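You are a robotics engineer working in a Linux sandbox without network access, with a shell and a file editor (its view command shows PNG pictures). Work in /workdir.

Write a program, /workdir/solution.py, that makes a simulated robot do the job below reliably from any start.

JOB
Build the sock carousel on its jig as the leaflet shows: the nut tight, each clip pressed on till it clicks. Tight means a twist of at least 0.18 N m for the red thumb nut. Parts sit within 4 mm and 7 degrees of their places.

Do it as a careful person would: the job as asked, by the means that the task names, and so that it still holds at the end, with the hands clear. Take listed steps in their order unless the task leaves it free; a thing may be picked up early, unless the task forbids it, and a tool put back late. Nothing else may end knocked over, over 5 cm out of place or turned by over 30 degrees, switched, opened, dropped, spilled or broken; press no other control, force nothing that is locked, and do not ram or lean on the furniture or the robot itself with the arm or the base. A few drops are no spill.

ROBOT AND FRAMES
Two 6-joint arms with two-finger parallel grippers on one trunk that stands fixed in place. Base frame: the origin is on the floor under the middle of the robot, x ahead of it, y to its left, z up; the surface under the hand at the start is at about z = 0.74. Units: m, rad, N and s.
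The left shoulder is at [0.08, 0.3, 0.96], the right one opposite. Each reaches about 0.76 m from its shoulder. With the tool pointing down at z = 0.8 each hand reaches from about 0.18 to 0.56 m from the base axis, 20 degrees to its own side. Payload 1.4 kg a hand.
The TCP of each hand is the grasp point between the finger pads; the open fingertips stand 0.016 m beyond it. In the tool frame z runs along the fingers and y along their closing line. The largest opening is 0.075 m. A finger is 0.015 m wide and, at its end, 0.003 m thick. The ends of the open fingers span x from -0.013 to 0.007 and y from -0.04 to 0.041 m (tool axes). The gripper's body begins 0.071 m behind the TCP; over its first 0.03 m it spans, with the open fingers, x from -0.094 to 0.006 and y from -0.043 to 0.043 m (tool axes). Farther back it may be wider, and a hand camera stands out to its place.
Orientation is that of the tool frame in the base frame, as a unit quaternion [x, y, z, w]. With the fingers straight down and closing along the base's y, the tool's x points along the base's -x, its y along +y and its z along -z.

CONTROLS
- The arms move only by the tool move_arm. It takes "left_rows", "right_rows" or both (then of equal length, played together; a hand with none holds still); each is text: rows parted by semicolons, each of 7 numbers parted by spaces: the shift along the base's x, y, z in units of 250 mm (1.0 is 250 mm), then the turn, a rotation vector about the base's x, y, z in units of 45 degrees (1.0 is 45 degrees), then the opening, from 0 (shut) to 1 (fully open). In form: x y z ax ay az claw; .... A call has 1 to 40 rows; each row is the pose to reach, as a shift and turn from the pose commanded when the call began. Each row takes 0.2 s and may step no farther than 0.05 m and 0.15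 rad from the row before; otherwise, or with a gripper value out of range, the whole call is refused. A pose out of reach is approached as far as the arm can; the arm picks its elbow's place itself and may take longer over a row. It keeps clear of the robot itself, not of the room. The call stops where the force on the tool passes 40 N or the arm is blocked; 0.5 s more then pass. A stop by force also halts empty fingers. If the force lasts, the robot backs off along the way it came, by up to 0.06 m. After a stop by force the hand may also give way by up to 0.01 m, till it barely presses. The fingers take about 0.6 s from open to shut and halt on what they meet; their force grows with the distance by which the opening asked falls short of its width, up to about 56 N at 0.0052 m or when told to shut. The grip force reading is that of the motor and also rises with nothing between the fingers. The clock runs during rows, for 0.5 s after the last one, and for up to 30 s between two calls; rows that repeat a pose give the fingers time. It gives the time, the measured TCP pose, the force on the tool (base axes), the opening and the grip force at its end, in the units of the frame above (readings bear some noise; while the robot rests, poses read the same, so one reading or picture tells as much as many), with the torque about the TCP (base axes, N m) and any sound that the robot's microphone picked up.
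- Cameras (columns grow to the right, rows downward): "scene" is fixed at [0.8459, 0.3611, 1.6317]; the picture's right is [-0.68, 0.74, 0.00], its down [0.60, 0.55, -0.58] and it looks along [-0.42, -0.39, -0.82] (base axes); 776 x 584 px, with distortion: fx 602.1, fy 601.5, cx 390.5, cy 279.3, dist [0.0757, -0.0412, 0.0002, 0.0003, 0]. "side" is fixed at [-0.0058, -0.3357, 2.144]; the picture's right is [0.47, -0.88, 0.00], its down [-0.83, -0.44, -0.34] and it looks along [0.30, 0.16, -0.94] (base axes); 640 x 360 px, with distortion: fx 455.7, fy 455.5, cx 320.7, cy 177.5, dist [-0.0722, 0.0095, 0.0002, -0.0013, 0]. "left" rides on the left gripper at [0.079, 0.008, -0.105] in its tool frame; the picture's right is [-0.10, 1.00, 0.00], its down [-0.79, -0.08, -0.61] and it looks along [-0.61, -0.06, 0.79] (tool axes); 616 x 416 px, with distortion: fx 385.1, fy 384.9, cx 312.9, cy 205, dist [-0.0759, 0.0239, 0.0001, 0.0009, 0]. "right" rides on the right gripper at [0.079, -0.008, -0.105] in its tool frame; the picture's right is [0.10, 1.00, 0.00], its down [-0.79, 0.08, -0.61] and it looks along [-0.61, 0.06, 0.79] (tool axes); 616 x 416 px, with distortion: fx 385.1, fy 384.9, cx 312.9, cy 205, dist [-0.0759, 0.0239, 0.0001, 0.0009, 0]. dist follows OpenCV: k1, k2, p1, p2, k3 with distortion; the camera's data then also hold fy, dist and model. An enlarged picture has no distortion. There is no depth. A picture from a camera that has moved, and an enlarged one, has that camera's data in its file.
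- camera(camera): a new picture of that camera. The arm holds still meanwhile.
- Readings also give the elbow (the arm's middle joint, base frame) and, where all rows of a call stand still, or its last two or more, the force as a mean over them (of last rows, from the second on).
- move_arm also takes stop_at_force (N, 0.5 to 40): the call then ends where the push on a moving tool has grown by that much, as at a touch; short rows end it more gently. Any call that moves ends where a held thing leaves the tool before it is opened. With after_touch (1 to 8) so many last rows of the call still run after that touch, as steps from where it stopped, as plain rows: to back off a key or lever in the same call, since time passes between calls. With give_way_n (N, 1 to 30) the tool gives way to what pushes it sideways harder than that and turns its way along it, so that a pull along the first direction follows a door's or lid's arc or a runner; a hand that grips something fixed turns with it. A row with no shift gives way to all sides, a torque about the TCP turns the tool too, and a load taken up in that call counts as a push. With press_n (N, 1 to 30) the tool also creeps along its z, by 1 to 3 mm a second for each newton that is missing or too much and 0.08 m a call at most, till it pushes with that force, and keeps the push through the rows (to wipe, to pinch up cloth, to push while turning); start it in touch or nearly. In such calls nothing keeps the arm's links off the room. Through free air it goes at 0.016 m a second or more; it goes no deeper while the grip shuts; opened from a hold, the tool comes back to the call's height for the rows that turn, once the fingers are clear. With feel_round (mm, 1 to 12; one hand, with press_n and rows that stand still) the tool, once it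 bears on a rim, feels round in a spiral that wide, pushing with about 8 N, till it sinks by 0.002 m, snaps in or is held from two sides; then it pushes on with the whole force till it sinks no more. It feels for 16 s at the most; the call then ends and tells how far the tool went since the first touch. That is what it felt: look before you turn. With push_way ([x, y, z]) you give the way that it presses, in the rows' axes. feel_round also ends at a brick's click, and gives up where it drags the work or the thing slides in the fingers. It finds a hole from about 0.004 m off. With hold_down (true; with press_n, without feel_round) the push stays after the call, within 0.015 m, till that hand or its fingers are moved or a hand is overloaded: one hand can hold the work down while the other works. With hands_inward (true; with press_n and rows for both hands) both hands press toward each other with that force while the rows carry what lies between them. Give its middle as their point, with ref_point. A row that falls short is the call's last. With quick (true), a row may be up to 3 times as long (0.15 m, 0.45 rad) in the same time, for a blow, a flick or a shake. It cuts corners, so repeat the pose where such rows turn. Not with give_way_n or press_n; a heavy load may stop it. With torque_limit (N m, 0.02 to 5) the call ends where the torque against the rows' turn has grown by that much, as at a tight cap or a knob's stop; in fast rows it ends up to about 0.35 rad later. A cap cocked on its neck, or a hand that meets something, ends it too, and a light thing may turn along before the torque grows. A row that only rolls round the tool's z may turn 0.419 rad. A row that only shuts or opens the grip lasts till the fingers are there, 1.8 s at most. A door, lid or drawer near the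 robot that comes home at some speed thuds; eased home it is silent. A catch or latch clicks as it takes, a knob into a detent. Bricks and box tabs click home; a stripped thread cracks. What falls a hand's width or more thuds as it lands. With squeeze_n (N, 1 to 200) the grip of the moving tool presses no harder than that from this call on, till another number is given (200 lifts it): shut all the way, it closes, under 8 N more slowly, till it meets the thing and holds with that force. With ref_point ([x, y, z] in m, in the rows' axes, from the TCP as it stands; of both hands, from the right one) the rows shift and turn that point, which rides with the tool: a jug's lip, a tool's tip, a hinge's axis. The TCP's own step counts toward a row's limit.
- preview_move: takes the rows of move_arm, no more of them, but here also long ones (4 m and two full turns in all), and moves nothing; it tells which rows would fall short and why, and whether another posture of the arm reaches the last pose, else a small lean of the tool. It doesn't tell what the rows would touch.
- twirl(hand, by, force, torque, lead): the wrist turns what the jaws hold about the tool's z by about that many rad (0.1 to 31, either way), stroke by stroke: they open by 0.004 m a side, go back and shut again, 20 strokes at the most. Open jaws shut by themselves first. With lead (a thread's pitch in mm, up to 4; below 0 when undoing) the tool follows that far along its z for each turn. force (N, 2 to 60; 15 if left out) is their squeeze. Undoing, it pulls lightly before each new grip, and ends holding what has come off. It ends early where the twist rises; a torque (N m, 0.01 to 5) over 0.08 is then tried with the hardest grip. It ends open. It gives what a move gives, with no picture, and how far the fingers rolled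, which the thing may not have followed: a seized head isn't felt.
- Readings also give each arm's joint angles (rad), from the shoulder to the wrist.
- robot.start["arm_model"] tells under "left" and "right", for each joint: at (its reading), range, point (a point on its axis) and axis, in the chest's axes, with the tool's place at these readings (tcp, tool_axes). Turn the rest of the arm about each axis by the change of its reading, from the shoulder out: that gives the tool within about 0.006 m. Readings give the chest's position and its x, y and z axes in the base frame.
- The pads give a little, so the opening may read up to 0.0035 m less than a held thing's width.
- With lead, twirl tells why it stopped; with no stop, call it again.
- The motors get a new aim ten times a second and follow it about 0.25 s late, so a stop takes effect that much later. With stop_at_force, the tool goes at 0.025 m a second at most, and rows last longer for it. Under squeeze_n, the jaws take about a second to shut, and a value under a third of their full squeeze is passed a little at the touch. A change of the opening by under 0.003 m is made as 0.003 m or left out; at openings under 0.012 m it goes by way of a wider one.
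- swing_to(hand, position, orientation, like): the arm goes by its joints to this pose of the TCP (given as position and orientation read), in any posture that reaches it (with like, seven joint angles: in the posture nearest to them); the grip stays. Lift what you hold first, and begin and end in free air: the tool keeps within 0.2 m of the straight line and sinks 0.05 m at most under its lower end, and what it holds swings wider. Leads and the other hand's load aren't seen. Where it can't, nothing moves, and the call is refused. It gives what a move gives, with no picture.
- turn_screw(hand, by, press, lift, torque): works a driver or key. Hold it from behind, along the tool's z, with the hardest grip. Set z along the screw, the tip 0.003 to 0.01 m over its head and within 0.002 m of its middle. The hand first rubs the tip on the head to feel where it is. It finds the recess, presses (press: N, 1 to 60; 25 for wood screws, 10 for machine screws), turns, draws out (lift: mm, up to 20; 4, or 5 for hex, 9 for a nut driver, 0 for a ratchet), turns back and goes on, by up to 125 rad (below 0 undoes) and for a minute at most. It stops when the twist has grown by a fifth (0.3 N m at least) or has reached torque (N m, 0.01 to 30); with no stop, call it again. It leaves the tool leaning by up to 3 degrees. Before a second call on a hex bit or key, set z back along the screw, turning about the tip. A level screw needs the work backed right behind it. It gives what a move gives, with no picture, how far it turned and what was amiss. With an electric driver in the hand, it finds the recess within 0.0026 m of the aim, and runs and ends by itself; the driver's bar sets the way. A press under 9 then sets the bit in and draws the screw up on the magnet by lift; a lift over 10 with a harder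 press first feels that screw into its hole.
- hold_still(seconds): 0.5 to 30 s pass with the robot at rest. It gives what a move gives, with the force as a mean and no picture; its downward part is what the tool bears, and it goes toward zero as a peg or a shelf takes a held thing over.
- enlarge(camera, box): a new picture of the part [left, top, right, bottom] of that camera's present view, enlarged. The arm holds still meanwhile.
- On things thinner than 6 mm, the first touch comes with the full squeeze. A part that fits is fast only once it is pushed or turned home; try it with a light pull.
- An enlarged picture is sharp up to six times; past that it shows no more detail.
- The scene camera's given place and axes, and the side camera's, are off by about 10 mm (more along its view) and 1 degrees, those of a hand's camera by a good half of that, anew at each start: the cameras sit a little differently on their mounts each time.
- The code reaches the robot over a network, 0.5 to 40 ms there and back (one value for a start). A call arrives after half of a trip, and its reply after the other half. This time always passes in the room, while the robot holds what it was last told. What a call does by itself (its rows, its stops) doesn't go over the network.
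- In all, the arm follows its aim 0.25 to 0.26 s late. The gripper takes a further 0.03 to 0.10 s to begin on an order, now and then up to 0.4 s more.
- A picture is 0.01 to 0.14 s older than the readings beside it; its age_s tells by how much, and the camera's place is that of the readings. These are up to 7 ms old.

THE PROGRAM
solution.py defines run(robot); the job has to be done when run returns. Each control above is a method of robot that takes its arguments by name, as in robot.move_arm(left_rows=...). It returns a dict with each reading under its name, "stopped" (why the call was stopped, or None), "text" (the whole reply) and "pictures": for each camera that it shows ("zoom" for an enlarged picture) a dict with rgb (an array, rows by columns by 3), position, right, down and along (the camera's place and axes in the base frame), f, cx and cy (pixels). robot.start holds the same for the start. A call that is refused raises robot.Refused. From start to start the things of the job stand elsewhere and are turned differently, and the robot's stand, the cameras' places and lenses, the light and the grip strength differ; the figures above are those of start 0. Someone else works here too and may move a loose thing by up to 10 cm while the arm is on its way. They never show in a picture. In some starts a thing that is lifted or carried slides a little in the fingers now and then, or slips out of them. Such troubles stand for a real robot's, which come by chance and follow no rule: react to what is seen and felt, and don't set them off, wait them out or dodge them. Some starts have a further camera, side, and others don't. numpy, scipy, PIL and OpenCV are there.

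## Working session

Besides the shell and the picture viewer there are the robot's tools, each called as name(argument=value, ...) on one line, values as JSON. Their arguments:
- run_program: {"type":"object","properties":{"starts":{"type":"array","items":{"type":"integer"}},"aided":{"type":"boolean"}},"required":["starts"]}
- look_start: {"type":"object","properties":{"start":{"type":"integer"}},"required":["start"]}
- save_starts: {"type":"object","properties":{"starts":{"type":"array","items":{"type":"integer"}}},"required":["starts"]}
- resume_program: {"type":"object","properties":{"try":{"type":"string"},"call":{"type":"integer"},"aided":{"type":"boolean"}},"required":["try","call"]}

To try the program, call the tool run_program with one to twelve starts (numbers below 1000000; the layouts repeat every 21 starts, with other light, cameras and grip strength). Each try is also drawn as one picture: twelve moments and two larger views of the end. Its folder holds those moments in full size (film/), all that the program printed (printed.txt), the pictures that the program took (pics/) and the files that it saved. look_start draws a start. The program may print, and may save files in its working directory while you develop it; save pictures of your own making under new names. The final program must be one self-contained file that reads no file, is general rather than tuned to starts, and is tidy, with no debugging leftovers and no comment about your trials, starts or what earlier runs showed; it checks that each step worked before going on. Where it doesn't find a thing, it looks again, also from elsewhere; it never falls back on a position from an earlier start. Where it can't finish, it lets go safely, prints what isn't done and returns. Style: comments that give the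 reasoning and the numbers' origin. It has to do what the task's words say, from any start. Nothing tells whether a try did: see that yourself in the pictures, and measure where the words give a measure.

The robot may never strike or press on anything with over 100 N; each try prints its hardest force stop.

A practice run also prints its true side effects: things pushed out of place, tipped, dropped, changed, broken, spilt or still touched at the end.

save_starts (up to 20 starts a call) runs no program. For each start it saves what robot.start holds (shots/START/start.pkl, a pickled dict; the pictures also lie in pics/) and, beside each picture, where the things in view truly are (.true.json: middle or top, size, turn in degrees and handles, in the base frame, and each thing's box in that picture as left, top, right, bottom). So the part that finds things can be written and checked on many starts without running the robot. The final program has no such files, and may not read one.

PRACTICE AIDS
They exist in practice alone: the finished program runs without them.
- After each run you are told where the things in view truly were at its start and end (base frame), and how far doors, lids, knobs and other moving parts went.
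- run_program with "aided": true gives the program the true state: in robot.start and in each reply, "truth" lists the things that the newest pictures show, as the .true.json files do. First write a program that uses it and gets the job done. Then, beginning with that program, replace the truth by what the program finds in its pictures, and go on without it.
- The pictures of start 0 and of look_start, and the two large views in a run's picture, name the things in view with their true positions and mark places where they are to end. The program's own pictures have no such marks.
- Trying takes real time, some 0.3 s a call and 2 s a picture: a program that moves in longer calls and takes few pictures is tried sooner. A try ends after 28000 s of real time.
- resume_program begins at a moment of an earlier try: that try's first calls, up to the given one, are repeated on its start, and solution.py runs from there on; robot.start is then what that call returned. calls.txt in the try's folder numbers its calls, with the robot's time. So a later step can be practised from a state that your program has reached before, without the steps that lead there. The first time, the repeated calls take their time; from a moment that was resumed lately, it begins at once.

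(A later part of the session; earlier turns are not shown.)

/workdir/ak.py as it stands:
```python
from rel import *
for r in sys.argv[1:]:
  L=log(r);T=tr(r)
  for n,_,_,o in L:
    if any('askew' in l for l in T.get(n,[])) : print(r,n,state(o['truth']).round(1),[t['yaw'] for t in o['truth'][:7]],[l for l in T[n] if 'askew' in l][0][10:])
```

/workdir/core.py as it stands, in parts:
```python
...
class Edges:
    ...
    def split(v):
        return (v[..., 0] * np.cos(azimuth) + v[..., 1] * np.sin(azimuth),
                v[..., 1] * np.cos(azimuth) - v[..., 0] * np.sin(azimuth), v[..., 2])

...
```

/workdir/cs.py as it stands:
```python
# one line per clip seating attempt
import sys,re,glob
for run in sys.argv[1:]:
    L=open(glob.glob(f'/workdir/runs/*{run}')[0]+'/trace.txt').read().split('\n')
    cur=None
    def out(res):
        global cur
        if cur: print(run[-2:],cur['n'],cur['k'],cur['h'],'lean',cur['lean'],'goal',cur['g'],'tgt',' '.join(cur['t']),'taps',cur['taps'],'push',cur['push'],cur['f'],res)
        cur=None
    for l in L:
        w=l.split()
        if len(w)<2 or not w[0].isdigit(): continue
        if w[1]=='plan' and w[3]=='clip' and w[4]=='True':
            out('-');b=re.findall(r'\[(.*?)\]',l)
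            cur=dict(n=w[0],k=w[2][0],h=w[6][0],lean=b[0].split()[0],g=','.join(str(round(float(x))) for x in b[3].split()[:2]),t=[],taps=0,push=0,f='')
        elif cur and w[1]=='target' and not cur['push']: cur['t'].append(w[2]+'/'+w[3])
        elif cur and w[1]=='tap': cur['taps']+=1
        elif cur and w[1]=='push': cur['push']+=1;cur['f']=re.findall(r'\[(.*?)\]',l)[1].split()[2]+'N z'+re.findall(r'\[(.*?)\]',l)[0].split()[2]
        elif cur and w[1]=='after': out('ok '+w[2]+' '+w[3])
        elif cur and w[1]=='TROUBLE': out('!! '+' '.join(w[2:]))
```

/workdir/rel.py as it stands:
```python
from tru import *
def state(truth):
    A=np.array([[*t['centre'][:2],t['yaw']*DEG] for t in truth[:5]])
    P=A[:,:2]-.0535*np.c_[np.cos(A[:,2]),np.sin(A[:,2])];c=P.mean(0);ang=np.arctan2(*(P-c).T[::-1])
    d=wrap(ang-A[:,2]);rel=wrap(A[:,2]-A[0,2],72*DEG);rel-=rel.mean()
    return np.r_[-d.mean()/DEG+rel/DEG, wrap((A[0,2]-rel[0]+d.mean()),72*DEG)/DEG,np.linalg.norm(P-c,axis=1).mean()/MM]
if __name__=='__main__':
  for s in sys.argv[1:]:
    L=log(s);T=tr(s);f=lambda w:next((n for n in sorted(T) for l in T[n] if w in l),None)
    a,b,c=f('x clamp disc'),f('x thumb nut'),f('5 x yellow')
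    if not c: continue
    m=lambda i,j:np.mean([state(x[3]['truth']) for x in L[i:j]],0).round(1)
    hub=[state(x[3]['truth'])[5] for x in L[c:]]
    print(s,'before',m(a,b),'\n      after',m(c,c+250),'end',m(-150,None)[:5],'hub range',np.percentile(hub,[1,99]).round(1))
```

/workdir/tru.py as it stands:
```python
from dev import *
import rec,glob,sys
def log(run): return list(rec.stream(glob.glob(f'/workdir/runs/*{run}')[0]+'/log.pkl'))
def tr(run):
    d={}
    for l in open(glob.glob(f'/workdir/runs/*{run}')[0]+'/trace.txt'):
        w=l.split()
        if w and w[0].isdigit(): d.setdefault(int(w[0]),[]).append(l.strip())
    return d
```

run_program(starts=[43,46,47,48,49,50,51,58,59,60,63,66], aided=true)

```text
start 43: the program ran to its end; ended at 1452 s after 1022 calls; force stops 0; side effects: none; picture: runs/033_start43/film.png
truly, at the start (base frame, m): carousel arm middle [0.299, 0.226, 0.75], turned -39.0 degrees; carousel arm middle [0.486, 0.536, 0.75], turned 127.0 degrees; carousel arm middle [0.037, 0.61, 0.75], turned 163.0 degrees; carousel arm middle [0.275, 0.702, 0.75], turned -2.0 degrees; carousel arm middle [0.241, 0.398, 0.75], turned 52.0 degrees; clamp disc middle [0.325, 0.492, 0.746], turned 9.0 degrees; red thumb nut middle [0.174, 0.63, 0.748], turned -80.0 degrees; yellow sock clip middle [0.32, 0.157, 0.746], turned 45.0 degrees; yellow sock clip middle [0.444, 0.119, 0.746], turned 129.0 degrees; yellow sock clip middle [0.648, 0.155, 0.758], turned 91.0 degrees; yellow sock clip middle [0.673, 0.003, 0.746], turned 64.0 degrees; yellow sock clip middle [0.649, -0.022, 0.746], turned 89.0 degrees; blue sock clip middle [0.754, 0.178, 0.748], turned -78.0 degrees; blue sock clip middle [0.577, -0.083,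 0.748], turned -170.0 degrees; blue sock clip middle [0.549, 0.139, 0.76], turned -60.0 degrees; blue sock clip middle [0.631, 0.372, 0.748], turned -133.0 degrees
truly, at the end (base frame, m): carousel arm middle [0.456, 0.377, 0.83], turned 42.0 degrees; carousel arm middle [0.371, 0.395, 0.83], turned 114.0 degrees; carousel arm middle [0.387, 0.255, 0.83], turned -100.0 degrees; carousel arm middle [0.465, 0.29, 0.83], turned -30.0 degrees; carousel arm middle [0.327, 0.32, 0.83], turned -174.0 degrees; clamp disc middle [0.4, 0.327, 0.838], turned -17.0 degrees; red thumb nut middle [0.4, 0.327, 0.852], turned -104.0 degrees; yellow sock clip middle [0.454, 0.376, 0.856], turned -138.0 degrees; yellow sock clip middle [0.463, 0.291, 0.856], turned 150.0 degrees; yellow sock clip middle [0.387, 0.257, 0.856], turned 79.0 degrees; yellow sock clip middle [0.371, 0.392, 0.856], turned -66.0 degrees; yellow sock clip middle [0.329, 0.32, 0.856], turned 5.0 degrees; blue sock clip middle [0.492, 0.409, 0.86], turned -139.0 degrees; blue sock clip middle [0.506, 0.266, 0.86], turned 149.0 degrees; blue sock clip middle [0.351, 0.438, 0.86], turned -65.0 degrees; blue sock clip middle [0.378, 0.208, 0.86], turned 79.0 degrees
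[5, 1, 1, 5, 5] 1022 calls, wall 2549 cpu 180 ["754 the fingers didn't close on the blue clip", '879 a pose is out of reach']

start 46: the program ran to its end; ended at 1327 s after 964 calls; force stops 0; side effects: none; picture: runs/033_start46/film.png
truly, at the start (base frame, m): carousel arm middle [0.449, 0.454, 0.75], turned -5.0 degrees; carousel arm middle [0.54, 0.573, 0.75], turned 8.0 degrees; carousel arm middle [0.301, 0.498, 0.75], turned 85.0 degrees; carousel arm middle [0.607, 0.346, 0.75], turned -97.0 degrees; carousel arm middle [0.333, 0.647, 0.75], turned 160.0 degrees; clamp disc middle [0.389, 0.518, 0.746], turned -77.0 degrees; red thumb nut middle [0.406, 0.779, 0.748], turned 77.0 degrees; yellow sock clip middle [0.583, -0.122, 0.746], turned 49.0 degrees; yellow sock clip middle [0.614, 0.047, 0.746], turned -18.0 degrees; yellow sock clip middle [0.413, -0.121, 0.746], turned 155.0 degrees; yellow sock clip middle [0.347, 0.168, 0.746], turned -179.0 degrees; yellow sock clip middle [0.506, -0.08, 0.746], turned -108.0 degrees; blue sock clip middle [0.471, 0.06, 0.76], turned -51.0 degrees; blue sock clip middle [0.291, 0.287, 0.748], turned 149.0 degrees; blue sock clip middle [0.542, 0.022, 0.76], turned -6.0 degrees; blue sock clip middle [0.255, 0.052, 0.748], turned -144.0 degrees
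truly, at the end (base frame, m): carousel arm middle [0.403, 0.259, 0.83], turned -145.0 degrees; carousel arm middle [0.485, 0.23, 0.83], turned -74.0 degrees; carousel arm middle [0.539, 0.298, 0.83], turned -3.0 degrees; carousel arm middle [0.406, 0.347, 0.83], turned 142.0 degrees; carousel arm middle [0.489, 0.372, 0.83], turned 70.0 degrees; clamp disc middle [0.464, 0.302, 0.838], turned -75.0 degrees; red thumb nut middle [0.464, 0.302, 0.852], turned 84.0 degrees; yellow sock clip middle [0.405, 0.26, 0.856], turned -145.0 degrees; yellow sock clip middle [0.537, 0.298, 0.856], turned 177.0 degrees; yellow sock clip middle [0.484, 0.232, 0.856], turned 106.0 degrees; yellow sock clip middle [0.408, 0.346, 0.856], turned -38.0 degrees; yellow sock clip middle [0.489, 0.37, 0.856], turned -110.0 degrees; blue sock clip middle [0.499, 0.185, 0.86], turned 106.0 degrees; blue sock clip middle [0.368, 0.376, 0.86], turned -37.0 degrees; blue sock clip middle [0.364, 0.231, 0.86], turned 35.0 degrees; blue sock clip middle [0.587, 0.295, 0.86], turned -2.0 degrees
[5, 1, 1, 5, 5] 964 calls, wall 2159 cpu 123 ['194 no free way for the left arm']

start 47: the program ran to its end; ended at 1525 s after 1080 calls; force stops 0; side effects: none; picture: runs/033_start47/film.png
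truly, at the start (base frame, m): carousel arm middle [0.366, 0.421, 0.75], turned -1.0 degrees; carousel arm middle [0.551, 0.193, 0.75], turned -22.0 degrees; carousel arm middle [0.578, 0.35, 0.75], turned -170.0 degrees; carousel arm middle [0.401, 0.307, 0.75], turned -99.0 degrees; carousel arm middle [0.397, 0.57, 0.75], turned -87.0 degrees; clamp disc middle [0.271, 0.346, 0.746], turned 104.0 degrees; red thumb nut middle [0.337, 0.339, 0.748], turned -106.0 degrees; yellow sock clip middle [0.36, -0.081, 0.746], turned 153.0 degrees; yellow sock clip middle [0.332, -0.329, 0.746], turned 134.0 degrees; yellow sock clip middle [0.438, -0.368, 0.746], turned -45.0 degrees; yellow sock clip middle [0.27, -0.232, 0.758], turned -112.0 degrees; yellow sock clip middle [0.572, -0.023, 0.746], turned 98.0 degrees; blue sock clip middle [0.322, -0.236, 0.76], turned 117.0 degrees; blue sock clip middle [0.235, -0.084, 0.748], turned -77.0 degrees; blue sock clip middle [0.244, -0.032, 0.748], turned 115.0 degrees; blue sock clip middle [0.453, -0.226, 0.76], turned -115.0 degrees
truly, at the end (base frame, m): carousel arm middle [0.49, 0.054, 0.83], turned 1.0 degrees; carousel arm middle [0.438, -0.018, 0.83], turned -71.0 degrees; carousel arm middle [0.355, 0.008, 0.83], turned -144.0 degrees; carousel arm middle [0.438, 0.123, 0.83], turned 72.0 degrees; carousel arm middle [0.353, 0.094, 0.83], turned 146.0 degrees; clamp disc middle [0.414, 0.051, 0.838], turned 109.0 degrees; red thumb nut middle [0.415, 0.052, 0.852], turned -95.0 degrees; yellow sock clip middle [0.357, 0.009, 0.856], turned 35.0 degrees; yellow sock clip middle [0.438, -0.016, 0.856], turned 108.0 degrees; yellow sock clip middle [0.488, 0.054, 0.856], turned -179.0 degrees; yellow sock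 clip middle [0.437, 0.121, 0.856], turned -108.0 degrees; yellow sock clip middle [0.355, 0.093, 0.856], turned -35.0 degrees; blue sock clip middle [0.454, -0.064, 0.86], turned -73.0 degrees; blue sock clip middle [0.316, -0.02, 0.86], turned 38.0 degrees; blue sock clip middle [0.314, 0.121, 0.86], turned -33.0 degrees; blue sock clip middle [0.453, 0.168, 0.86], turned -107.0 degrees
[5, 1, 1, 5, 5] 1080 calls, wall 2514 cpu 123 ["968 the right arm can't reach a pose"]

start 48: the program ran to its end; ended at 1354 s after 992 calls; force stops 1, the hardest at 40 N; side effects: none; picture: runs/033_start48/film.png
truly, at the start (base frame, m): carousel arm middle [0.564, 0.272, 0.75], turned 154.0 degrees; carousel arm middle [0.552, 0.403, 0.75], turned -118.0 degrees; carousel arm middle [0.325, 0.319, 0.75], turned -6.0 degrees; carousel arm middle [0.305, 0.094, 0.75], turned -115.0 degrees; carousel arm middle [0.397, 0.437, 0.75], turned 69.0 degrees; clamp disc middle [0.398, 0.218, 0.746], turned 21.0 degrees; red thumb nut middle [0.48, 0.464, 0.748], turned -80.0 degrees; yellow sock clip middle [0.363, -0.277, 0.758], turned 142.0 degrees; yellow sock clip middle [0.461, -0.244, 0.758], turned -89.0 degrees; yellow sock clip middle [0.372, -0.339, 0.758], turned -68.0 degrees; yellow sock clip middle [0.543, -0.347, 0.758], turned 71.0 degrees; yellow sock clip middle [0.414, -0.163, 0.746], turned -18.0 degrees; blue sock clip middle [0.313, -0.371, 0.754], turned -91.0 degrees; blue sock clip middle [0.609, -0.057, 0.748], turned 164.0 degrees; blue sock clip middle [0.432, -0.386, 0.748], turned 62.0 degrees; blue sock clip middle [0.532, -0.403, 0.748], turned 48.0 degrees
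truly, at the end (base frame, m): carousel arm middle [0.403, -0.042, 0.83], turned -145.0 degrees; carousel arm middle [0.404, 0.044, 0.83], turned 144.0 degrees; carousel arm middle [0.49, 0.069, 0.83], turned 68.0 degrees; carousel arm middle [0.485, -0.071, 0.83], turned -74.0 degrees; carousel arm middle [0.539, -0.004, 0.83], turned -4.0 degrees; clamp disc middle [0.463, 0.0, 0.838], turned 142.0 degrees; red thumb nut middle [0.464, 0.0, 0.852], turned -25.0 degrees; yellow sock clip middle [0.484, -0.069, 0.856], turned 106.0 degrees; yellow sock clip middle [0.405, -0.041, 0.856], turned 35.0 degrees; yellow sock clip middle [0.49, 0.067, 0.856], turned -112.0 degrees; yellow sock clip middle [0.536, -0.004, 0.856], turned 175.0 degrees; yellow sock clip middle [0.406, 0.042, 0.856], turned -36.0 degrees; blue sock clip middle [0.508, 0.114, 0.86], turned -108.0 degrees; blue sock clip middle [0.365, 0.071, 0.86], turned -35.0 degrees; blue sock clip middle [0.498, -0.117, 0.86], turned -75.0 degrees; blue sock clip middle [0.586, -0.007, 0.86], turned 175.0 degrees
[5, 1, 1, 5, 5] 992 calls, wall 2265 cpu 99 ['474 the arm was stopped: stopped in row 2 (right hand): the force on the tool passed its limit at 40 N (the readings are from after the stop); the commanded pose is now the measured one']

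start 49: the program ran to its end; ended at 1406 s after 1003 calls; force stops 0; side effects: none; picture: runs/033_start49/film.png
truly, at the start (base frame, m): carousel arm middle [0.339, 0.269, 0.75], turned 84.0 degrees; carousel arm middle [0.618, -0.052, 0.75], turned -73.0 degrees; carousel arm middle [0.454, 0.229, 0.75], turned 106.0 degrees; carousel arm middle [0.463, 0.116, 0.75], turned -18.0 degrees; carousel arm middle [0.598, 0.259, 0.75], turned 174.0 degrees; clamp disc middle [0.328, 0.033, 0.746], turned 74.0 degrees; red thumb nut middle [0.502, 0.344, 0.748], turned 20.0 degrees; yellow sock clip middle [0.302, -0.446, 0.758], turned 37.0 degrees; yellow sock clip middle [0.273, -0.369, 0.746], turned 141.0 degrees; yellow sock clip middle [0.527, -0.438, 0.758], turned 48.0 degrees; yellow sock clip middle [0.384, -0.262, 0.746], turned 173.0 degrees; yellow sock clip middle [0.453, -0.305, 0.746], turned 179.0 degrees; blue sock clip middle [0.376, -0.521, 0.748], turned 107.0 degrees; blue sock clip middle [0.5, -0.399, 0.76], turned 162.0 degrees; blue sock clip middle [0.636, -0.373, 0.748], turned -28.0 degrees; blue sock clip middle [0.483, -0.451, 0.759], turned 48.0 degrees
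truly, at the end (base frame, m): carousel arm middle [0.539, -0.102, 0.83], turned -3.0 degrees; carousel arm middle [0.403, -0.141, 0.83], turned -146.0 degrees; carousel arm middle [0.405, -0.054, 0.83], turned 142.0 degrees; carousel arm middle [0.484, -0.17, 0.83], turned -75.0 degrees; carousel arm middle [0.488, -0.029, 0.83], turned 72.0 degrees; clamp disc middle [0.465, -0.099, 0.838], turned 77.0 degrees; red thumb nut middle [0.464, -0.099, 0.852], turned 6.0 degrees; yellow sock clip middle [0.487, -0.031, 0.856], turned -108.0 degrees; yellow sock clip middle [0.405, -0.139, 0.856], turned -147.0 degrees; yellow sock clip middle [0.537, -0.102, 0.856], turned 177.0 degrees; yellow sock clip middle [0.483, -0.168, 0.856], turned 104.0 degrees; yellow sock clip middle [0.407, -0.055, 0.856], turned -39.0 degrees; blue sock clip middle [0.587, -0.105, 0.86], turned 176.0 degrees; blue sock clip middle [0.496, -0.216, 0.86], turned 105.0 degrees; blue sock clip middle [0.367, -0.025, 0.86], turned -39.0 degrees; blue sock clip middle [0.364, -0.167, 0.86], turned 34.0 degrees
[5, 1, 1, 5, 5] 1003 calls, wall 2362 cpu 94 []

start 50: the program ran to its end; ended at 1630 s after 1165 calls; force stops 0; side effects: none; picture: runs/033_start50/film.png
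truly, at the start (base frame, m): carousel arm middle [0.599, -0.073, 0.75], turned 110.0 degrees; carousel arm middle [0.4, 0.026, 0.75], turned 161.0 degrees; carousel arm middle [0.497, 0.251, 0.75], turned -163.0 degrees; carousel arm middle [0.558, 0.32, 0.75], turned -14.0 degrees; carousel arm middle [0.315, 0.177, 0.75], turned -1.0 degrees; clamp disc middle [0.577, 0.084, 0.746], turned -14.0 degrees; red thumb nut middle [0.232, 0.064, 0.748], turned -62.0 degrees; yellow sock clip middle [0.284, -0.078, 0.746], turned -123.0 degrees; yellow sock clip middle [0.47, -0.41, 0.758], turned 14.0 degrees; yellow sock clip middle [0.241, -0.339, 0.746], turned 85.0 degrees; yellow sock clip middle [0.355, -0.282, 0.746], turned 136.0 degrees; yellow sock clip middle [0.527, -0.567, 0.746], turned -173.0 degrees; blue sock clip middle [0.221, -0.284, 0.748], turned 100.0 degrees; blue sock clip middle [0.366, -0.414, 0.76], turned 73.0 degrees; blue sock clip middle [0.515, -0.424, 0.76], turned 180.0 degrees; blue sock clip middle [0.585, -0.237, 0.748], turned -88.0 degrees
truly, at the end (base frame, m): carousel arm middle [0.489, -0.147, 0.83], turned 0.0 degrees; carousel arm middle [0.442, -0.217, 0.83], turned -68.0 degrees; carousel arm middle [0.433, -0.076, 0.83], turned 76.0 degrees; carousel arm middle [0.352, -0.108, 0.83], turned 147.0 degrees; carousel arm middle [0.357, -0.195, 0.83], turned -141.0 degrees; clamp disc middle [0.414, -0.148, 0.838], turned 6.0 degrees; red thumb nut middle [0.414, -0.148, 0.852], turned -49.0 degrees; yellow sock clip middle [0.358, -0.193, 0.856], turned 39.0 degrees; yellow sock clip middle [0.432, -0.078, 0.856], turned 76.0 degrees; yellow sock clip middle [0.353, -0.109, 0.856], turned -33.0 degrees; yellow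 sock clip middle [0.441, -0.215, 0.856], turned 112.0 degrees; yellow sock clip middle [0.486, -0.147, 0.856], turned -179.0 degrees; blue sock clip middle [0.32, -0.225, 0.86], turned 39.0 degrees; blue sock clip middle [0.312, -0.081, 0.86], turned -33.0 degrees; blue sock clip middle [0.444, -0.029, 0.86], turned -104.0 degrees; blue sock clip middle [0.46, -0.261, 0.86], turned 111.0 degrees
[5, 1, 1, 5, 5] 1165 calls, wall 2698 cpu 162 ["130 an arm doesn't sit right", "312 the arm doesn't go on"]

start 51: the program ran to its end; ended at 1512 s after 1078 calls; force stops 0; side effects: none; picture: runs/033_start51/film.png
truly, at the start (base frame, m): carousel arm middle [0.566, 0.144, 0.75], turned 49.0 degrees; carousel arm middle [0.301, 0.451, 0.75], turned -176.0 degrees; carousel arm middle [0.285, 0.278, 0.75], turned -159.0 degrees; carousel arm middle [0.515, 0.357, 0.75], turned -179.0 degrees; carousel arm middle [0.273, 0.169, 0.75], turned 124.0 degrees; clamp disc middle [0.38, 0.184, 0.746], turned -144.0 degrees; red thumb nut middle [0.389, 0.3, 0.748], turned -123.0 degrees; yellow sock clip middle [0.37, -0.261, 0.758], turned -12.0 degrees; yellow sock clip middle [0.52, -0.191, 0.746], turned -105.0 degrees; yellow sock clip middle [0.229, 0.018, 0.746], turned -119.0 degrees; yellow sock clip middle [0.257, -0.387, 0.746], turned -13.0 degrees; yellow sock clip middle [0.552, -0.339, 0.753], turned -2.0 degrees; blue sock clip middle [0.364, -0.15, 0.748], turned 175.0 degrees; blue sock clip middle [0.47, -0.178, 0.748], turned -97.0 degrees; blue sock clip middle [0.248, -0.12, 0.748], turned 10.0 degrees; blue sock clip middle [0.246, -0.203, 0.753], turned 109.0 degrees
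truly, at the end (base frame, m): carousel arm middle [0.489, -0.006, 0.83], turned -3.0 degrees; carousel arm middle [0.352, -0.041, 0.83], turned -148.0 degrees; carousel arm middle [0.441, 0.067, 0.83], turned 69.0 degrees; carousel arm middle [0.355, 0.044, 0.83], turned 142.0 degrees; carousel arm middle [0.435, -0.072, 0.83], turned -73.0 degrees; clamp disc middle [0.414, -0.002, 0.838], turned -11.0 degrees; red thumb nut middle [0.414, -0.002, 0.852], turned -110.0 degrees; yellow sock clip middle [0.357, 0.042, 0.856], turned -40.0 degrees; yellow sock clip middle [0.434, -0.07, 0.856], turned -73.0 degrees; yellow sock clip middle [0.354, -0.04, 0.856], turned -148.0 degrees; yellow sock clip middle [0.487, -0.006, 0.856], turned 176.0 degrees; yellow sock clip middle [0.441, 0.065, 0.856], turned -110.0 degrees; blue sock clip middle [0.311, -0.067, 0.86], turned 31.0 degrees; blue sock clip middle [0.318, 0.073, 0.86], turned -38.0 degrees; blue sock clip middle [0.459, 0.111, 0.86], turned -111.0 degrees; blue sock clip middle [0.537, -0.008, 0.86], turned -3.0 degrees
[5, 1, 1, 5, 5] 1078 calls, wall 2539 cpu 154 ["290 the arm doesn't go on"]

start 58: the program ran to its end; ended at 1777 s after 1299 calls; force stops 0; side effects: none; picture: runs/033_start58/film.png
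truly, at the start (base frame, m): carousel arm middle [0.278, 0.015, 0.75], turned 168.0 degrees; carousel arm middle [0.531, 0.092, 0.75], turned 171.0 degrees; carousel arm middle [0.318, 0.299, 0.75], turned -87.0 degrees; carousel arm middle [0.318, 0.168, 0.75], turned -171.0 degrees; carousel arm middle [0.471, 0.298, 0.75], turned -116.0 degrees; clamp disc middle [0.278, 0.085, 0.746], turned -98.0 degrees; red thumb nut middle [0.435, 0.072, 0.748], turned -90.0 degrees; yellow sock clip middle [0.327, -0.419, 0.758], turned 125.0 degrees; yellow sock clip middle [0.533, -0.304, 0.746], turned -90.0 degrees; yellow sock clip middle [0.275, -0.311, 0.746], turned 28.0 degrees; yellow sock clip middle [0.304, -0.244, 0.746], turned -66.0 degrees; yellow sock clip middle [0.602, -0.204, 0.746], turned -26.0 degrees; blue sock clip middle [0.582, -0.522, 0.748], turned 146.0 degrees; blue sock clip middle [0.446, -0.448, 0.76], turned -174.0 degrees; blue sock clip middle [0.289, -0.565, 0.748], turned -35.0 degrees; blue sock clip middle [0.601, -0.454, 0.748], turned -152.0 degrees
truly, at the end (base frame, m): carousel arm middle [0.49, -0.15, 0.83], turned -2.0 degrees; carousel arm middle [0.356, -0.194, 0.83], turned -142.0 degrees; carousel arm middle [0.439, -0.078, 0.83], turned 71.0 degrees; carousel arm middle [0.437, -0.219, 0.83], turned -73.0 degrees; carousel arm middle [0.355, -0.105, 0.83], turned 144.0 degrees; clamp disc middle [0.416, -0.149, 0.838], turned -103.0 degrees; red thumb nut middle [0.415, -0.149, 0.852], turned -80.0 degrees; yellow sock clip middle [0.488, -0.15, 0.856], turned -1.0 degrees; yellow sock clip middle [0.357, -0.192, 0.856], turned 38.0 degrees; yellow sock clip middle [0.438, -0.08, 0.856], turned 71.0 degrees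; yellow sock clip middle [0.357, -0.106, 0.856], turned -36.0 degrees; yellow sock clip middle [0.436, -0.217, 0.856], turned 107.0 degrees; blue sock clip middle [0.455, -0.033, 0.86], turned -109.0 degrees; blue sock clip middle [0.45, -0.265, 0.86], turned 106.0 degrees; blue sock clip middle [0.538, -0.152, 0.86], turned 178.0 degrees; blue sock clip middle [0.318, -0.223, 0.86], turned 36.0 degrees
[5, 1, 1, 5, 5] 1299 calls, wall 2923 cpu 196 ['248 no arm could be fetched', '306 no arm could be fetched', '350 no arm could be fetched', '407 no arm could be fetched', '437 no arm could be fetched', '467 no arm could be fetched', '497 no arm could be fetched']

start 59: the program ran to its end; ended at 1688 s after 1197 calls; force stops 0; side effects: none; picture: runs/033_start59/film.png
truly, at the start (base frame, m): carousel arm middle [0.416, 0.261, 0.75], turned 15.0 degrees; carousel arm middle [0.563, 0.234, 0.75], turned 167.0 degrees; carousel arm middle [0.588, 0.159, 0.75], turned -18.0 degrees; carousel arm middle [0.322, 0.144, 0.75], turned -138.0 degrees; carousel arm middle [0.464, 0.541, 0.75], turned 177.0 degrees; clamp disc middle [0.475, 0.392, 0.746], turned -28.0 degrees; red thumb nut middle [0.3, 0.346, 0.748], turned -165.0 degrees; yellow sock clip middle [0.318, 0.027, 0.746], turned 119.0 degrees; yellow sock clip middle [0.641, -0.112, 0.746], turned 63.0 degrees; yellow sock clip middle [0.379, -0.382, 0.746], turned -52.0 degrees; yellow sock clip middle [0.539, -0.151, 0.746], turned -47.0 degrees; yellow sock clip middle [0.529, -0.411, 0.746], turned -55.0 degrees; blue sock clip middle [0.601, -0.258, 0.755], turned 3.0 degrees; blue sock clip middle [0.463, -0.203, 0.748], turned 31.0 degrees; blue sock clip middle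 [0.451, -0.288, 0.76], turned -22.0 degrees; blue sock clip middle [0.266, -0.27, 0.748], turned 98.0 degrees
truly, at the end (base frame, m): carousel arm middle [0.54, -0.005, 0.83], turned -4.0 degrees; carousel arm middle [0.403, -0.043, 0.83], turned -147.0 degrees; carousel arm middle [0.487, -0.073, 0.83], turned -73.0 degrees; carousel arm middle [0.49, 0.068, 0.83], turned 69.0 degrees; carousel arm middle [0.406, 0.043, 0.83], turned 143.0 degrees; clamp disc middle [0.465, -0.002, 0.838], turned 107.0 degrees; red thumb nut middle [0.465, -0.001, 0.852], turned -108.0 degrees; yellow sock clip middle [0.408, 0.041, 0.856], turned 144.0 degrees; yellow sock clip middle [0.405, -0.042, 0.856], turned 33.0 degrees; yellow sock clip middle [0.49, 0.066, 0.856], turned -113.0 degrees; yellow sock clip middle [0.538, -0.005, 0.856], turned 176.0 degrees; yellow sock clip middle [0.486, -0.07, 0.856], turned -74.0 degrees; blue sock clip middle [0.508, 0.112, 0.86], turned -110.0 degrees; blue sock clip middle [0.363, -0.069, 0.86], turned 33.0 degrees; blue sock clip middle [0.501, -0.118, 0.86], turned -76.0 degrees; blue sock clip middle [0.587, -0.008, 0.86], turned 177.0 degrees
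[5, 1, 1, 5, 5] 1197 calls, wall 2966 cpu 235 ["285 the arm doesn't go on"]

start 60: the program ran to its end; ended at 1662 s after 933 calls; force stops 0; side effects: none; picture: runs/033_start60/film.png
truly, at the start (base frame, m): carousel arm middle [0.514, 0.142, 0.75], turned 42.0 degrees; carousel arm middle [0.538, -0.144, 0.75], turned -93.0 degrees; carousel arm middle [0.293, 0.174, 0.75], turned -115.0 degrees; carousel arm middle [0.227, 0.423, 0.75], turned -3.0 degrees; carousel arm middle [0.472, 0.26, 0.75], turned -169.0 degrees; clamp disc middle [0.232, 0.059, 0.746], turned 35.0 degrees; red thumb nut middle [0.187, 0.261, 0.748], turned -128.0 degrees; yellow sock clip middle [0.492, -0.275, 0.746], turned 35.0 degrees; yellow sock clip middle [0.199, -0.31, 0.746], turned 33.0 degrees; yellow sock clip middle [0.234, -0.292, 0.746], turned 133.0 degrees; yellow sock clip middle [0.175, -0.397, 0.746], turned 97.0 degrees; yellow sock clip middle [0.272, -0.421, 0.758], turned 50.0 degrees; blue sock clip middle [0.347, -0.368, 0.76], turned -139.0 degrees; blue sock clip middle [0.18, -0.132, 0.748], turned 160.0 degrees; blue sock clip middle [0.358, -0.269, 0.748], turned -62.0 degrees; blue sock clip middle [0.441, -0.45, 0.76], turned -173.0 degrees
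truly, at the end (base frame, m): carousel arm middle [0.439, -0.102, 0.83], turned -3.0 degrees; carousel arm middle [0.386, -0.169, 0.83], turned -73.0 degrees; carousel arm middle [0.303, -0.14, 0.83], turned -146.0 degrees; carousel arm middle [0.39, -0.029, 0.83], turned 70.0 degrees; carousel arm middle [0.306, -0.052, 0.83], turned 142.0 degrees; clamp disc middle [0.365, -0.099, 0.838], turned 32.0 degrees; red thumb nut middle [0.364, -0.098, 0.852], turned 50.0 degrees; yellow sock clip middle [0.307, -0.054, 0.856], turned 141.0 degrees; yellow sock clip middle [0.305, -0.139, 0.856], turned 33.0 degrees; yellow sock clip middle [0.385, -0.166, 0.856], turned 107.0 degrees; yellow sock clip middle [0.437, -0.102, 0.856], turned 177.0 degrees; yellow sock clip middle [0.389, -0.031, 0.856], turned 70.0 degrees; blue sock clip middle [0.4, -0.214, 0.86], turned 107.0 degrees; blue sock clip middle [0.179, -0.131, 0.748], turned 161.0 degrees; blue sock clip middle [0.268, -0.022, 0.86], turned -38.0 degrees; blue sock clip middle [0.264, -0.167, 0.86], turned 34.0 degrees
CRASH Trouble('the fingertips have no room for a push')
[5, 1, 1, 5, 4] 933 calls, wall 2827 cpu 448 ['873 the fingertips have no room for a push', '878 the fingertips have no room for a push', '881 the fingertips have no room for a push', '911 the fingertips have no room for a push', '914 the fingertips have no room for a push', '917 the fingertips have no room for a push', '920 the fingertips have no room for a push', '924 the fingertips have no room for a push']

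start 63: the program ran to its end; ended at 2374 s after 1413 calls; force stops 0; side effects: none; picture: runs/033_start63/film.png
truly, at the start (base frame, m): carousel arm middle [0.434, 0.199, 0.75], turned 5.0 degrees; carousel arm middle [0.537, 0.332, 0.75], turned -11.0 degrees; carousel arm middle [0.607, 0.035, 0.75], turned -87.0 degrees; carousel arm middle [0.379, 0.094, 0.75], turned -87.0 degrees; carousel arm middle [0.385, 0.268, 0.75], turned -34.0 degrees; clamp disc middle [0.618, 0.261, 0.746], turned 115.0 degrees; red thumb nut middle [0.516, 0.119, 0.748], turned 167.0 degrees; yellow sock clip middle [0.361, -0.33, 0.758], turned 73.0 degrees; yellow sock clip middle [0.316, -0.515, 0.746], turned -21.0 degrees; yellow sock clip middle [0.406, -0.431, 0.758], turned 133.0 degrees; yellow sock clip middle [0.272, -0.455, 0.746], turned 54.0 degrees; yellow sock clip middle [0.526, -0.336, 0.758], turned -19.0 degrees; blue sock clip middle [0.477, -0.512, 0.748], turned -100.0 degrees; blue sock clip middle [0.453, -0.486, 0.748], turned 69.0 degrees; blue sock clip middle [0.354, -0.279, 0.748], turned 44.0 degrees; blue sock clip middle [0.611, -0.252, 0.748], turned -55.0 degrees
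truly, at the end (base frame, m): carousel arm middle [0.539, -0.098, 0.83], turned 0.0 degrees; carousel arm middle [0.401, -0.058, 0.83], turned 147.0 degrees; carousel arm middle [0.486, -0.027, 0.83], turned 72.0 degrees; carousel arm middle [0.406, -0.144, 0.83], turned -142.0 degrees; carousel arm middle [0.489, -0.168, 0.83], turned -70.0 degrees; clamp disc middle [0.464, -0.099, 0.838], turned 115.0 degrees; red thumb nut middle [0.464, -0.098, 0.852], turned -137.0 degrees; yellow sock clip middle [0.408, -0.143, 0.856], turned -141.0 degrees; yellow sock clip middle [0.537, -0.098, 0.856], turned 179.0 degrees; yellow sock clip middle [0.403, -0.059, 0.856], turned -32.0 degrees; yellow sock clip middle [0.488, -0.166, 0.856], turned 111.0 degrees; yellow sock clip middle [0.485, -0.029, 0.856], turned 72.0 degrees; blue sock clip middle [0.505, -0.213, 0.86], turned -71.0 degrees; blue sock clip middle [0.361, -0.032, 0.86], turned -33.0 degrees; blue sock clip middle [0.5, 0.019, 0.86], turned 72.0 degrees; blue sock clip middle [0.368, -0.174, 0.86], turned 37.0 degrees
[5, 1, 1, 5, 5] 1413 calls, wall 4007 cpu 561 ["915 the blue clip doesn't go on", '1238 no blue clip could be fetched']

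start 66: the program ran to its end; ended at 1787 s after 1178 calls; force stops 0; side effects: none; picture: runs/033_start66/film.png
truly, at the start (base frame, m): carousel arm middle [0.354, 0.239, 0.75], turned 179.0 degrees; carousel arm middle [0.322, 0.042, 0.75], turned -89.0 degrees; carousel arm middle [0.63, 0.099, 0.75], turned 32.0 degrees; carousel arm middle [0.431, 0.444, 0.75], turned 88.0 degrees; carousel arm middle [0.531, 0.481, 0.75], turned 40.0 degrees; clamp disc middle [0.48, 0.239, 0.746], turned -125.0 degrees; red thumb nut middle [0.677, 0.269, 0.748], turned -111.0 degrees; yellow sock clip middle [0.498, -0.13, 0.746], turned 21.0 degrees; yellow sock clip middle [0.331, -0.056, 0.746], turned 109.0 degrees; yellow sock clip middle [0.375, -0.332, 0.747], turned -1.0 degrees; yellow sock clip middle [0.426, -0.105, 0.746], turned 148.0 degrees; yellow sock clip middle [0.604, -0.195, 0.746], turned -87.0 degrees; blue sock clip middle [0.272, -0.07, 0.748], turned -94.0 degrees; blue sock clip middle [0.393, -0.237, 0.76], turned 52.0 degrees; blue sock clip middle [0.314, -0.217, 0.76], turned 144.0 degrees; blue sock clip middle [0.62, -0.07, 0.748], turned 178.0 degrees
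truly, at the end (base frame, m): carousel arm middle [0.403, 0.091, 0.83], turned 146.0 degrees; carousel arm middle [0.49, -0.02, 0.83], turned -71.0 degrees; carousel arm middle [0.407, 0.002, 0.83], turned -141.0 degrees; carousel arm middle [0.484, 0.121, 0.83], turned 74.0 degrees; carousel arm middle [0.539, 0.056, 0.83], turned 5.0 degrees; clamp disc middle [0.465, 0.05, 0.838], turned -116.0 degrees; red thumb nut middle [0.464, 0.05, 0.852], turned -99.0 degrees; yellow sock clip middle [0.483, 0.119, 0.856], turned -105.0 degrees; yellow sock clip middle [0.409, 0.004, 0.856], turned 39.0 degrees; yellow sock clip middle [0.536, 0.056, 0.856], turned -174.0 degrees; yellow sock clip middle [0.405, 0.09, 0.856], turned -34.0 degrees; yellow sock clip middle [0.489, -0.018, 0.856], turned -72.0 degrees; blue sock clip middle [0.497, 0.167, 0.86], turned 75.0 degrees; blue sock clip middle [0.506, -0.065, 0.86], turned -71.0 degrees; blue sock clip middle [0.586, 0.06, 0.86], turned 6.0 degrees; blue sock clip middle [0.37, -0.028, 0.86], turned -140.0 degrees
[5, 1, 1, 5, 5] 1178 calls, wall 2973 cpu 333 []
```

```bash
cd /workdir
rm -rf src_bak_033 && cp -r src src_bak_033; python rel.py $(ls runs | grep ^033_) 2>&1 | cut -c1-200 | grep after; python ak.py $(ls runs | grep ^033_) | sed 's/\[[-0-9., ]*\.0\]//' | cut -c1-170; grep -h "pop\|thud\|crack" runs/033_*/trace.txt | cut -c1-100 | head -20
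```

```text
      after [ -0.8  -0.7   0.8  -1.2  -0.8 -29.5  20.8] end [-1.  -1.   0.6 -1.4 -1.4] hub range [-30.7 -28.5]
      after [ 1.8  0.4 -0.5  0.4  0.9 -3.8 20.9] end [ 0.6 -0.4 -1.3 -0.5  0.3] hub range [-5.1 -1.4]
      after [-4.6 -2.6 -0.1 -1.6 -0.3 -1.4 20.9] end [-0.4 -0.5 -1.  -1.4  0.6] hub range [-2.3  3.8]
      after [ 0.7  0.6 -1.1 -0.9 -2.3 -2.6 20.8] end [-0.3  1.  -2.3 -1.  -2.6] hub range [-4.  -0.7]
      after [ 0.2  0.2  0.4 -0.9  1.9 -2.6 20.9] end [-1.  -0.7 -0.7 -1.4  1.3] hub range [-3.5 -0.8]
      after [-2.6  1.6 -1.9 -0.4  0.3 -3.3 20.9] end [-2.4  2.  -0.8 -0.   0.6] hub range [-4.   3.3]
      after [-0.6 -0.6 -0.6  0.   1.  -3.4 20.7] end [ 0.2 -0.8 -0.6  1.1  2. ] hub range [-4.2 -2.3]
      after [-1.4  1.1 -0.4 -1.2  0.6 -2.6 21.1] end [-1.5  1.7 -0.7 -1.2 -0.2] hub range [-3.3  0.4]
      after [-2.9 -3.9 -2.9 -2.2 -2.5 -2.1 20.7] end [-4.  -3.5 -1.4 -2.9 -1.8] hub range [-2.7  1.6]
      after [-1.2  1.4  0.2  0.1 -0.8 -2.1 20.6] end [-0.8  1.8  0.8  0.6  0.2] hub range [-2.9 -1.2]
      after [ 0.3  0.8 -1.2  0.8 -0.7 -3.4 20.6] end [-1.9  0.6 -2.7  0.1  0. ] hub range [-5.   2.4]
      after [-1.6 -2.6 -0.6 -1.3 -2.3 -1.7 20.7] end [-1.4 -2.4 -0.3 -1.5 -3.1] hub range [-2.5  4.3]
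033_start43 355 [ -0.4  -0.4   0.6  -1.4  -0.4 -29.6  20.9]  [-0.6  1.6  0.  -0.2  0.1] [-0.7 -0.3 -3.2]
033_start43 679 [ -1.8  -1.8   0.2  -1.8  -1.8 -29.2  20.6]  [-0.2  1.6  0.  -0.5  0.1] [ 0.4 -0.5 -3.6]
033_start43 1006 [  0.7   0.7   2.7   0.7   0.7 -30.7  20.6]   [-0.3  1.5 -0.5  0.   0. ] [ 1.5 -0.6 -3. ]
033_start46 363 [ 2.1  0.1  0.1  0.1  1.1 -4.1 20.9]  [-0.9 -1.2  0.2  0.   1.1] [ 0.1  1.9 -3.4]
033_start46 658 [ 1.1  0.1 -0.9  0.1  1.1 -3.1 21. ]  [ 0.  -1.6 -0.1  0.9  1.7] [ 0.1  2.  -3.5]
033_start46 944 [ 0.4 -0.6 -1.6 -0.6 -0.6 -1.4 21. ]  [ 0.  -1.5 -0.4  0.7  1.7] [-0.3  1.6 -2.1]
033_start47 354 [-4. -2.  1. -1.  1. -2. 21.]  [ 1.7  1.5  0.  -1.  -2.6] [-0.2  0.7 -2.4]
033_start47 705 [-4.2 -1.2 -0.2 -1.2 -0.2 -1.8 20.7]  [ 1.1  1.4  0.  -1.  -3.4] [ 0.5  1.1 -2.2]
033_start47 740 [-0.7 -1.7 -1.7 -0.7  0.3  3.7 21. ]  [ 0.8 -1.   0.  -0.9  0.1] [-0.2  1.3  3.1]
033_start47 1052 [ 0.3  0.3 -0.7 -0.7  1.3  0.7 21. ]   [ 0.9 -1.  -0.9  0.   1. ] [0.8 1.1 0.7]
033_start48 376 [ 2.   1.   0.   0.  -1.  -4.  20.6]  [ 0.  -0.7 -0.   1.7  1.6] [ 0.5  0.1 -4.2]
033_start48 631 [ 1.5  1.5 -0.5 -0.5 -1.5 -2.5 20.8]  [-0.2 -1.3  0.   2.   3.2] [-0.6  1.  -3.9]
033_start48 656 [-0.8  0.2 -1.8 -1.8 -2.8 -3.2 21. ]  [ 0.  -1.2 -0.   2.1  1. ] [-0.6  1.6 -4.8]
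033_start48 972 [-0.3  0.7 -3.3 -1.3 -3.3 -0.7 20.8]  [-1.  -2.   0.   2.5  1.3] [-0.4  0.1 -2.4]
033_start49 414 [-1.2 -1.2 -1.2 -2.2  0.8 -1.8 20.9]  [-0.4 -1.7  0.   1.8  0. ] [ 0.2  1.  -2.6]
033_start49 664 [ 0.5  0.5  0.5 -0.5  2.5 -3.5 20.9]  [-1.1 -2.   0.   2.   0.2] [-0.4  1.7 -3.4]
033_start49 977 [-2.2 -1.2 -1.2 -2.2  0.8 -0.8 20.7]  [-1.3 -1.   0.5  2.5  0. ] [ 0.3  0.8 -1.8]
033_start50 504 [-1.9  1.1 -1.9  0.1  3.1 -3.1 21. ]  [ 2.4 -0.9  3.8 -2.5  0. ] [ 0.   0.1 -2.9]
033_start50 529 [-2.   2.  -2.  -0.   1.  -4.  20.8]  [ 1.1 -2.3  0.  -2.6  0. ] [-0.   1.8 -3.5]
033_start50 803 [-3.8  0.2 -2.8 -1.8 -0.8 -2.2 21. ]  [ 1.6 -1.9  0.3 -2.2  0. ] [ 0.7  0.5 -3.4]
033_start50 1091 [-1.4  2.6 -2.4  0.6  1.6 -2.6 20.8]   [ 2.3 -3.6  0.9 -1.9  0. ] [ 0.   0.6 -2.1]
033_start50 1115 [-2.8  1.2  1.2 -0.8  0.2  2.8 20.9]   [ 0.3  0.7  0.  -3.3 -1.4] [0.4 0.7 3.6]
033_start50 1147 [-3.3  0.7  0.7 -0.3 -0.3  3.3 20.8]   [ 1.4  0.9  0.  -3.  -1.1] [0.2 2.  3.9]
033_start51 480 [-0.3 -0.3 -0.3 -0.3  0.7 -3.7 20.8]  [-0.5  0.   0.6 -0.1  1.4] [-0.6  0.1 -4.1]
033_start51 770 [-0.1 -1.1 -0.1 -0.1  0.9 -2.9 20.7]  [-0.4 -0.3  1.   0.   1.7] [-0.3 -2.  -3.5]
033_start51 1062 [-0.  -1.  -0.   1.   2.  -3.  20.6]   [-0.4  0.   1.  -0.4  2.6] [ 0.2 -2.  -3.6]
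033_start58 683 [-1.   1.   0.  -1.   1.  -3.  20.9]  [ 1.1 -0.2 -0.6  0.   1.7] [ 0.1  1.3 -3.5]
033_start58 989 [-0.8  1.2  0.2 -0.8  1.2 -2.2 21. ]  [ 1.3  0.  -0.5 -0.5  1.3] [ 1.   1.5 -2.6]
033_start58 1285 [-2.4  1.6 -1.4 -1.4 -0.4  0.4 20.9]   [ 0.5 -0.5  0.  -1.2  2.4] [ 1.5  0.9 -0.9]
033_start59 525 [-2.6 -3.6 -2.6 -1.6 -1.6 -2.4 20.8]  [ 0.2  0.  -0.3  0.4 -0.4] [-0.4 -2.  -5.2]
033_start59 850 [-3.3 -2.3 -1.3 -1.3 -1.3 -1.7 20.9]  [ 0.3 -1.2  0.   0.7 -0.8] [-1.  -1.2 -3.5]
033_start59 1180 [-4. -3. -1. -3. -1.  0. 21.]   [-0.6 -1.4  1.8  1.6  0. ] [ 1.3 -1.4 -2.7]
033_start60 383 [-1.2  1.8  0.8  0.8 -0.2 -2.8 20.7]  [-0.4  1.4  0.3  0.  -1.7] [ 0.9 -1.3 -1.6]
033_start60 671 [-0.6  2.4  1.4  0.4  0.4 -2.4 20.7]  [-0.8  2.   0.   0.4 -1.1] [ 0.4  0.9 -1.9]
033_start63 434 [ 0.5  0.5 -1.5  0.5 -0.5 -3.5 20.5]  [ 0.  -1.2  0.6  0.3 -2.1] [-0.5  1.1 -3.1]
033_start63 694 [ 1.   2.  -1.   2.  -0.  -4.  20.9]  [ 0.  -0.9  1.5  1.2 -0.5] [-0.2  0.7 -3.7]
033_start63 1365 [-2.   1.  -3.  -0.  -0.  -1.  21.1]   [-2.   0.   0.3  1.  -3.2] [ 0.8  1.2 -0.9]
033_start63 1392 [-2.4  0.6 -2.4 -0.4 -0.4  2.4 21. ]   [-2.1  0.   0.4  1.1 -1.6] [-0.2  0.9  2.1]
033_start66 508 [-1.  -2.   0.  -1.  -2.  -2.  20.7]  [ 0.6 -0.7  0.  -0.8  1.4] [-0.2  0.8 -3.6]
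033_start66 832 [-0.5 -1.5  0.5 -0.5 -2.5 -1.5 20.8]  [ 0.7 -2.2  0.  -0.8  1.1] [ 0.8 -1.8 -2.2]
033_start66 1132 [-1.4 -2.4 -0.4 -1.4 -5.4  0.4 20.9]   [ 0.  -3.5  0.1 -1.3  1.4] [ 1.1 -1.6 -0.6]
033_start66 1163 [-2.3 -3.3 -1.3 -2.3  0.7  4.3 20.9]   [ 0.   2.8 -0.  -1.4  1.3] [ 0.1 -0.2  2.4]
917   ! None thud
1040   ! None thud
1042   ! None thud
```

```bash
cd /workdir && sed -i "s/elif cur and w\[1\]=='after': out('ok '+w\[2\]+' '+w\[3\])/elif cur and w[1]=='step': out('ok')\n        elif cur and w[1]=='over': cur['t'].append('O'+w[2][0]+','.join(re.findall(r'\\\\[(.*?)\\\\]',l)[0].split()[:3]+re.findall(r'\\\\[(.*?)\\\\]',l)[0].split()[5:]))/" cs.py && python cs.py $(ls runs | grep ^033_) | cut -c1-200 | awk '{n=gsub(/\//,"/"); if (n>2 || $NF!="ok") print; else ok++} END {print ok, "plain"}'; grep -h " over " runs/033_*/trace.txt | python -c "
import sys,re,numpy as np
L=sys.stdin.read().split('\n')[:-1];A=np.array([re.findall(r'\[(.*?)\]',l)[0].split() for l in L],float)
print(len(L),sum('True' in l for l in L),np.percentile(A,[2,25,50,75,98],axis=0).round(1),np.percentile(np.hypot(A[:,0],A[:,1]),[50,90,98,100]))"
```

```text
43 451 y l lean 0. goal 387,257 tgt 0.56/130 0.54/142 0.55/137 0.58/129 0.75/106 OT-0.4,-0.9,3.8,-0.5 taps 19 push 4 15.2N z-2.7 ok
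46 544 y l lean 0. goal 482,230 tgt 0.73/89 0.74/98 0.72/96 0.7/115 OT-0.9,-1.5,3.7,-0.3 taps 14 push 6 15.N z-4.2 ok
46 800 b l lean -6. goal 362,231 tgt  taps 0 push 0  -
47 499 y l lean -6. goal 439,117 tgt 0.44/490 0.46/494 0.45/496 0.45/496 0.45/488 0.54/466 OT-0.2,1.9,4.8,-0.2 taps 26 push 6 13.3N z-2.8 ok
47 637 y l lean -18. goal 486,45 tgt 0.7/102 0.75/107 0.71/100 0.7/50 OT-0.1,0.7,3.1,-0.4 taps 14 push 8 13.6N z-2.8 ok
47 767 b l lean 0. goal 310,116 tgt 0.37/331 0.38/338 0.42/282 OT2.3,0.2,5.2,0.1 taps 11 push 3 9.4N z-3.4 ok
47 863 b l lean -12. goal 448,169 tgt 0.39/353 0.46/359 0.45/359 0.48/329 OT-0.2,-0.2,3.8,0.1 taps 14 push 6 15.2N z-2.7 ok
47 996 b l lean -30. goal 537,56 tgt 0.55/122 0.51/118 0.47/162 OT1.2,-0.5,0.,-0.2 taps 8 push 8 16.1N z-4.1 ok
48 700 b l lean 0. goal 368,80 tgt 0.4/331 0.41/341 0.42/339 0.43/315 OT-0.4,0.8,3.9,-0.5 taps 17 push 6 14.7N z-4.1 ok
49 430 y r lean 0. goal 482,-170 tgt 0.76/136 0.67/134 0.62/131 OT0.4,0.1,3.6,0.3 taps 8 push 6 12.7N z-4.1 ok
49 694 b r lean 0. goal 492,-218 tgt 0.63/180 0.62/170 0.54/148 OT-0.3,2.2,2.7,-0.1 taps 7 push 7 13.6N z-5.2 ok
49 766 b r lean 0. goal 369,-23 tgt 0.76/180 0.78/179 0.73/140 OT2.1,-0.,2.9,0.5 taps 7 push 5 12.6N z-3.3 ok
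49 828 b r lean -18. goal 361,-166 tgt 0.43/357 0.44/355 0.33/331 OT2.,0.4,2.6,0.1 taps 7 push 4 15.5N z-2.8 ok
49 878 b l lean -24. goal 507,18 tgt 0.4/357 0.34/346 0.37/342 OT-0.7,0.3,1.5,-0.1 taps 7 push 9 14.2N z-4. ok
50 996 b r lean -18. goal 462,-36 tgt 0.6/249 0.58/232 0.55/232 OT-0.1,0.2,2.6,0.1 taps 10 push 8 14.8N z-4.7 ok
51 612 y l lean 0. goal 360,45 tgt 0.41/485 0.43/474 0.46/456 OT-0.3,0.2,1.8,0. taps 8 push 6 17.N z-3. ok
51 918 b r lean -24. goal 450,-118 tgt  taps 0 push 0  -
51 1012 b l lean -36. goal 540,-10 tgt 0.46/224 0.56/111 0.56/355 OT1.4,1.2,0.5,0.4 taps 7 push 11 15.9N z-5. ok
58 718 y r lean 0. goal 359,-104 tgt 0.77/100 0.77/100 0.79/100 0.71/102 OT0.5,1.3,3.1,-0.2 taps 13 push 0  ok
58 941 y r lean -6. goal 488,-152 tgt 0.36/500 0.38/468 0.4/462 OT0.9,0.2,3.9,0. taps 8 push 8 16.6N z-4.3 ok
58 1032 b r lean 0. goal 318,-76 tgt 0.71/119 0.74/113 0.69/106 OT1.1,0.9,2.4,-0. taps 12 push 4 13.2N z-2.8 ok
58 1087 b r lean 0. goal 447,-268 tgt 0.63/147 0.66/127 0.71/109 OT-0.6,3.2,3.6,-0.4 taps 9 push 6 15.9N z-3.6 ok
58 1139 b r lean 0. goal 314,-219 tgt 0.41/349 0.44/353 0.41/302 OT2.2,1.4,3.6,-0.6 taps 10 push 2 13.2N z-1.8 ok
59 869 b l lean -6. goal 367,75 tgt 0.39/329 0.39/350 0.4/321 OT1.,-0.7,3.5,0.1 taps 7 push 5 13.9N z-2.2 ok
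59 1055 b l lean -18. goal 509,112 tgt 0.34/380 0.35/355 0.34/344 0.34/354 0.38/330 OT1.4,-0.7,2.6,-0. taps 14 push 6 12.7N z-2.7 ok
59 1124 b l lean -42. goal 588,-8 tgt 0.68/167 0.53/123 0.62/282 OT-6.,1.6,7.,0.6 0.73/186 0.5/236 OT1.3,-0.,1.7,0.3 taps 9 push 9 13.9N z-4.9 ok
60 831 b r lean -12. goal 409,17 tgt 0.61/211 0.63/166 0.39/97 OT-0.7,-0.9,2.7,0.3 taps 7 push 7 12.1N z-3.6 ok
63 733 b r lean -12. goal 496,-218 tgt  taps 0 push 0  -
63 854 b r lean -18. goal 493,-217 tgt 0.44/349 0.42/332 0.44/328 0.4/344 0.44/333 taps 30 push 0  !! the blue clip doesn't go on
63 1064 b r lean -30. goal 511,17 tgt 0.48/151 0.61/128 0.56/161 OT-0.3,0.3,1.9,0.1 taps 12 push 9 13.2N z-4.4 ok
63 1306 b r lean -36. goal 589,-107 tgt 0.4/80 0.42/63 0.4/167 OT-0.4,0.5,1.6,1.4 taps 10 push 10 16.2N z-4.1 ok
66 1030 b r lean -18. goal 498,-72 tgt 0.47/366 0.49/348 0.44/338 OT0.6,0.2,3.9,-0.4 taps 11 push 7 13.6N z-4. ok
91 plain
120 119 [[-1.9 -1.5  0.6 -0.7 -0.9 -1.2]
 [-0.4 -0.3  2.3 -0.2 -0.4 -0.3]
 [ 0.2  0.3  2.9  0.  -0.2  0. ]
 [ 0.9  0.8  3.6  0.2  0.   0.2]
 [ 2.2  2.1  4.8  0.7  0.4  0.8]] [1.16619038 2.10474456 3.06201805 6.20966988]
```

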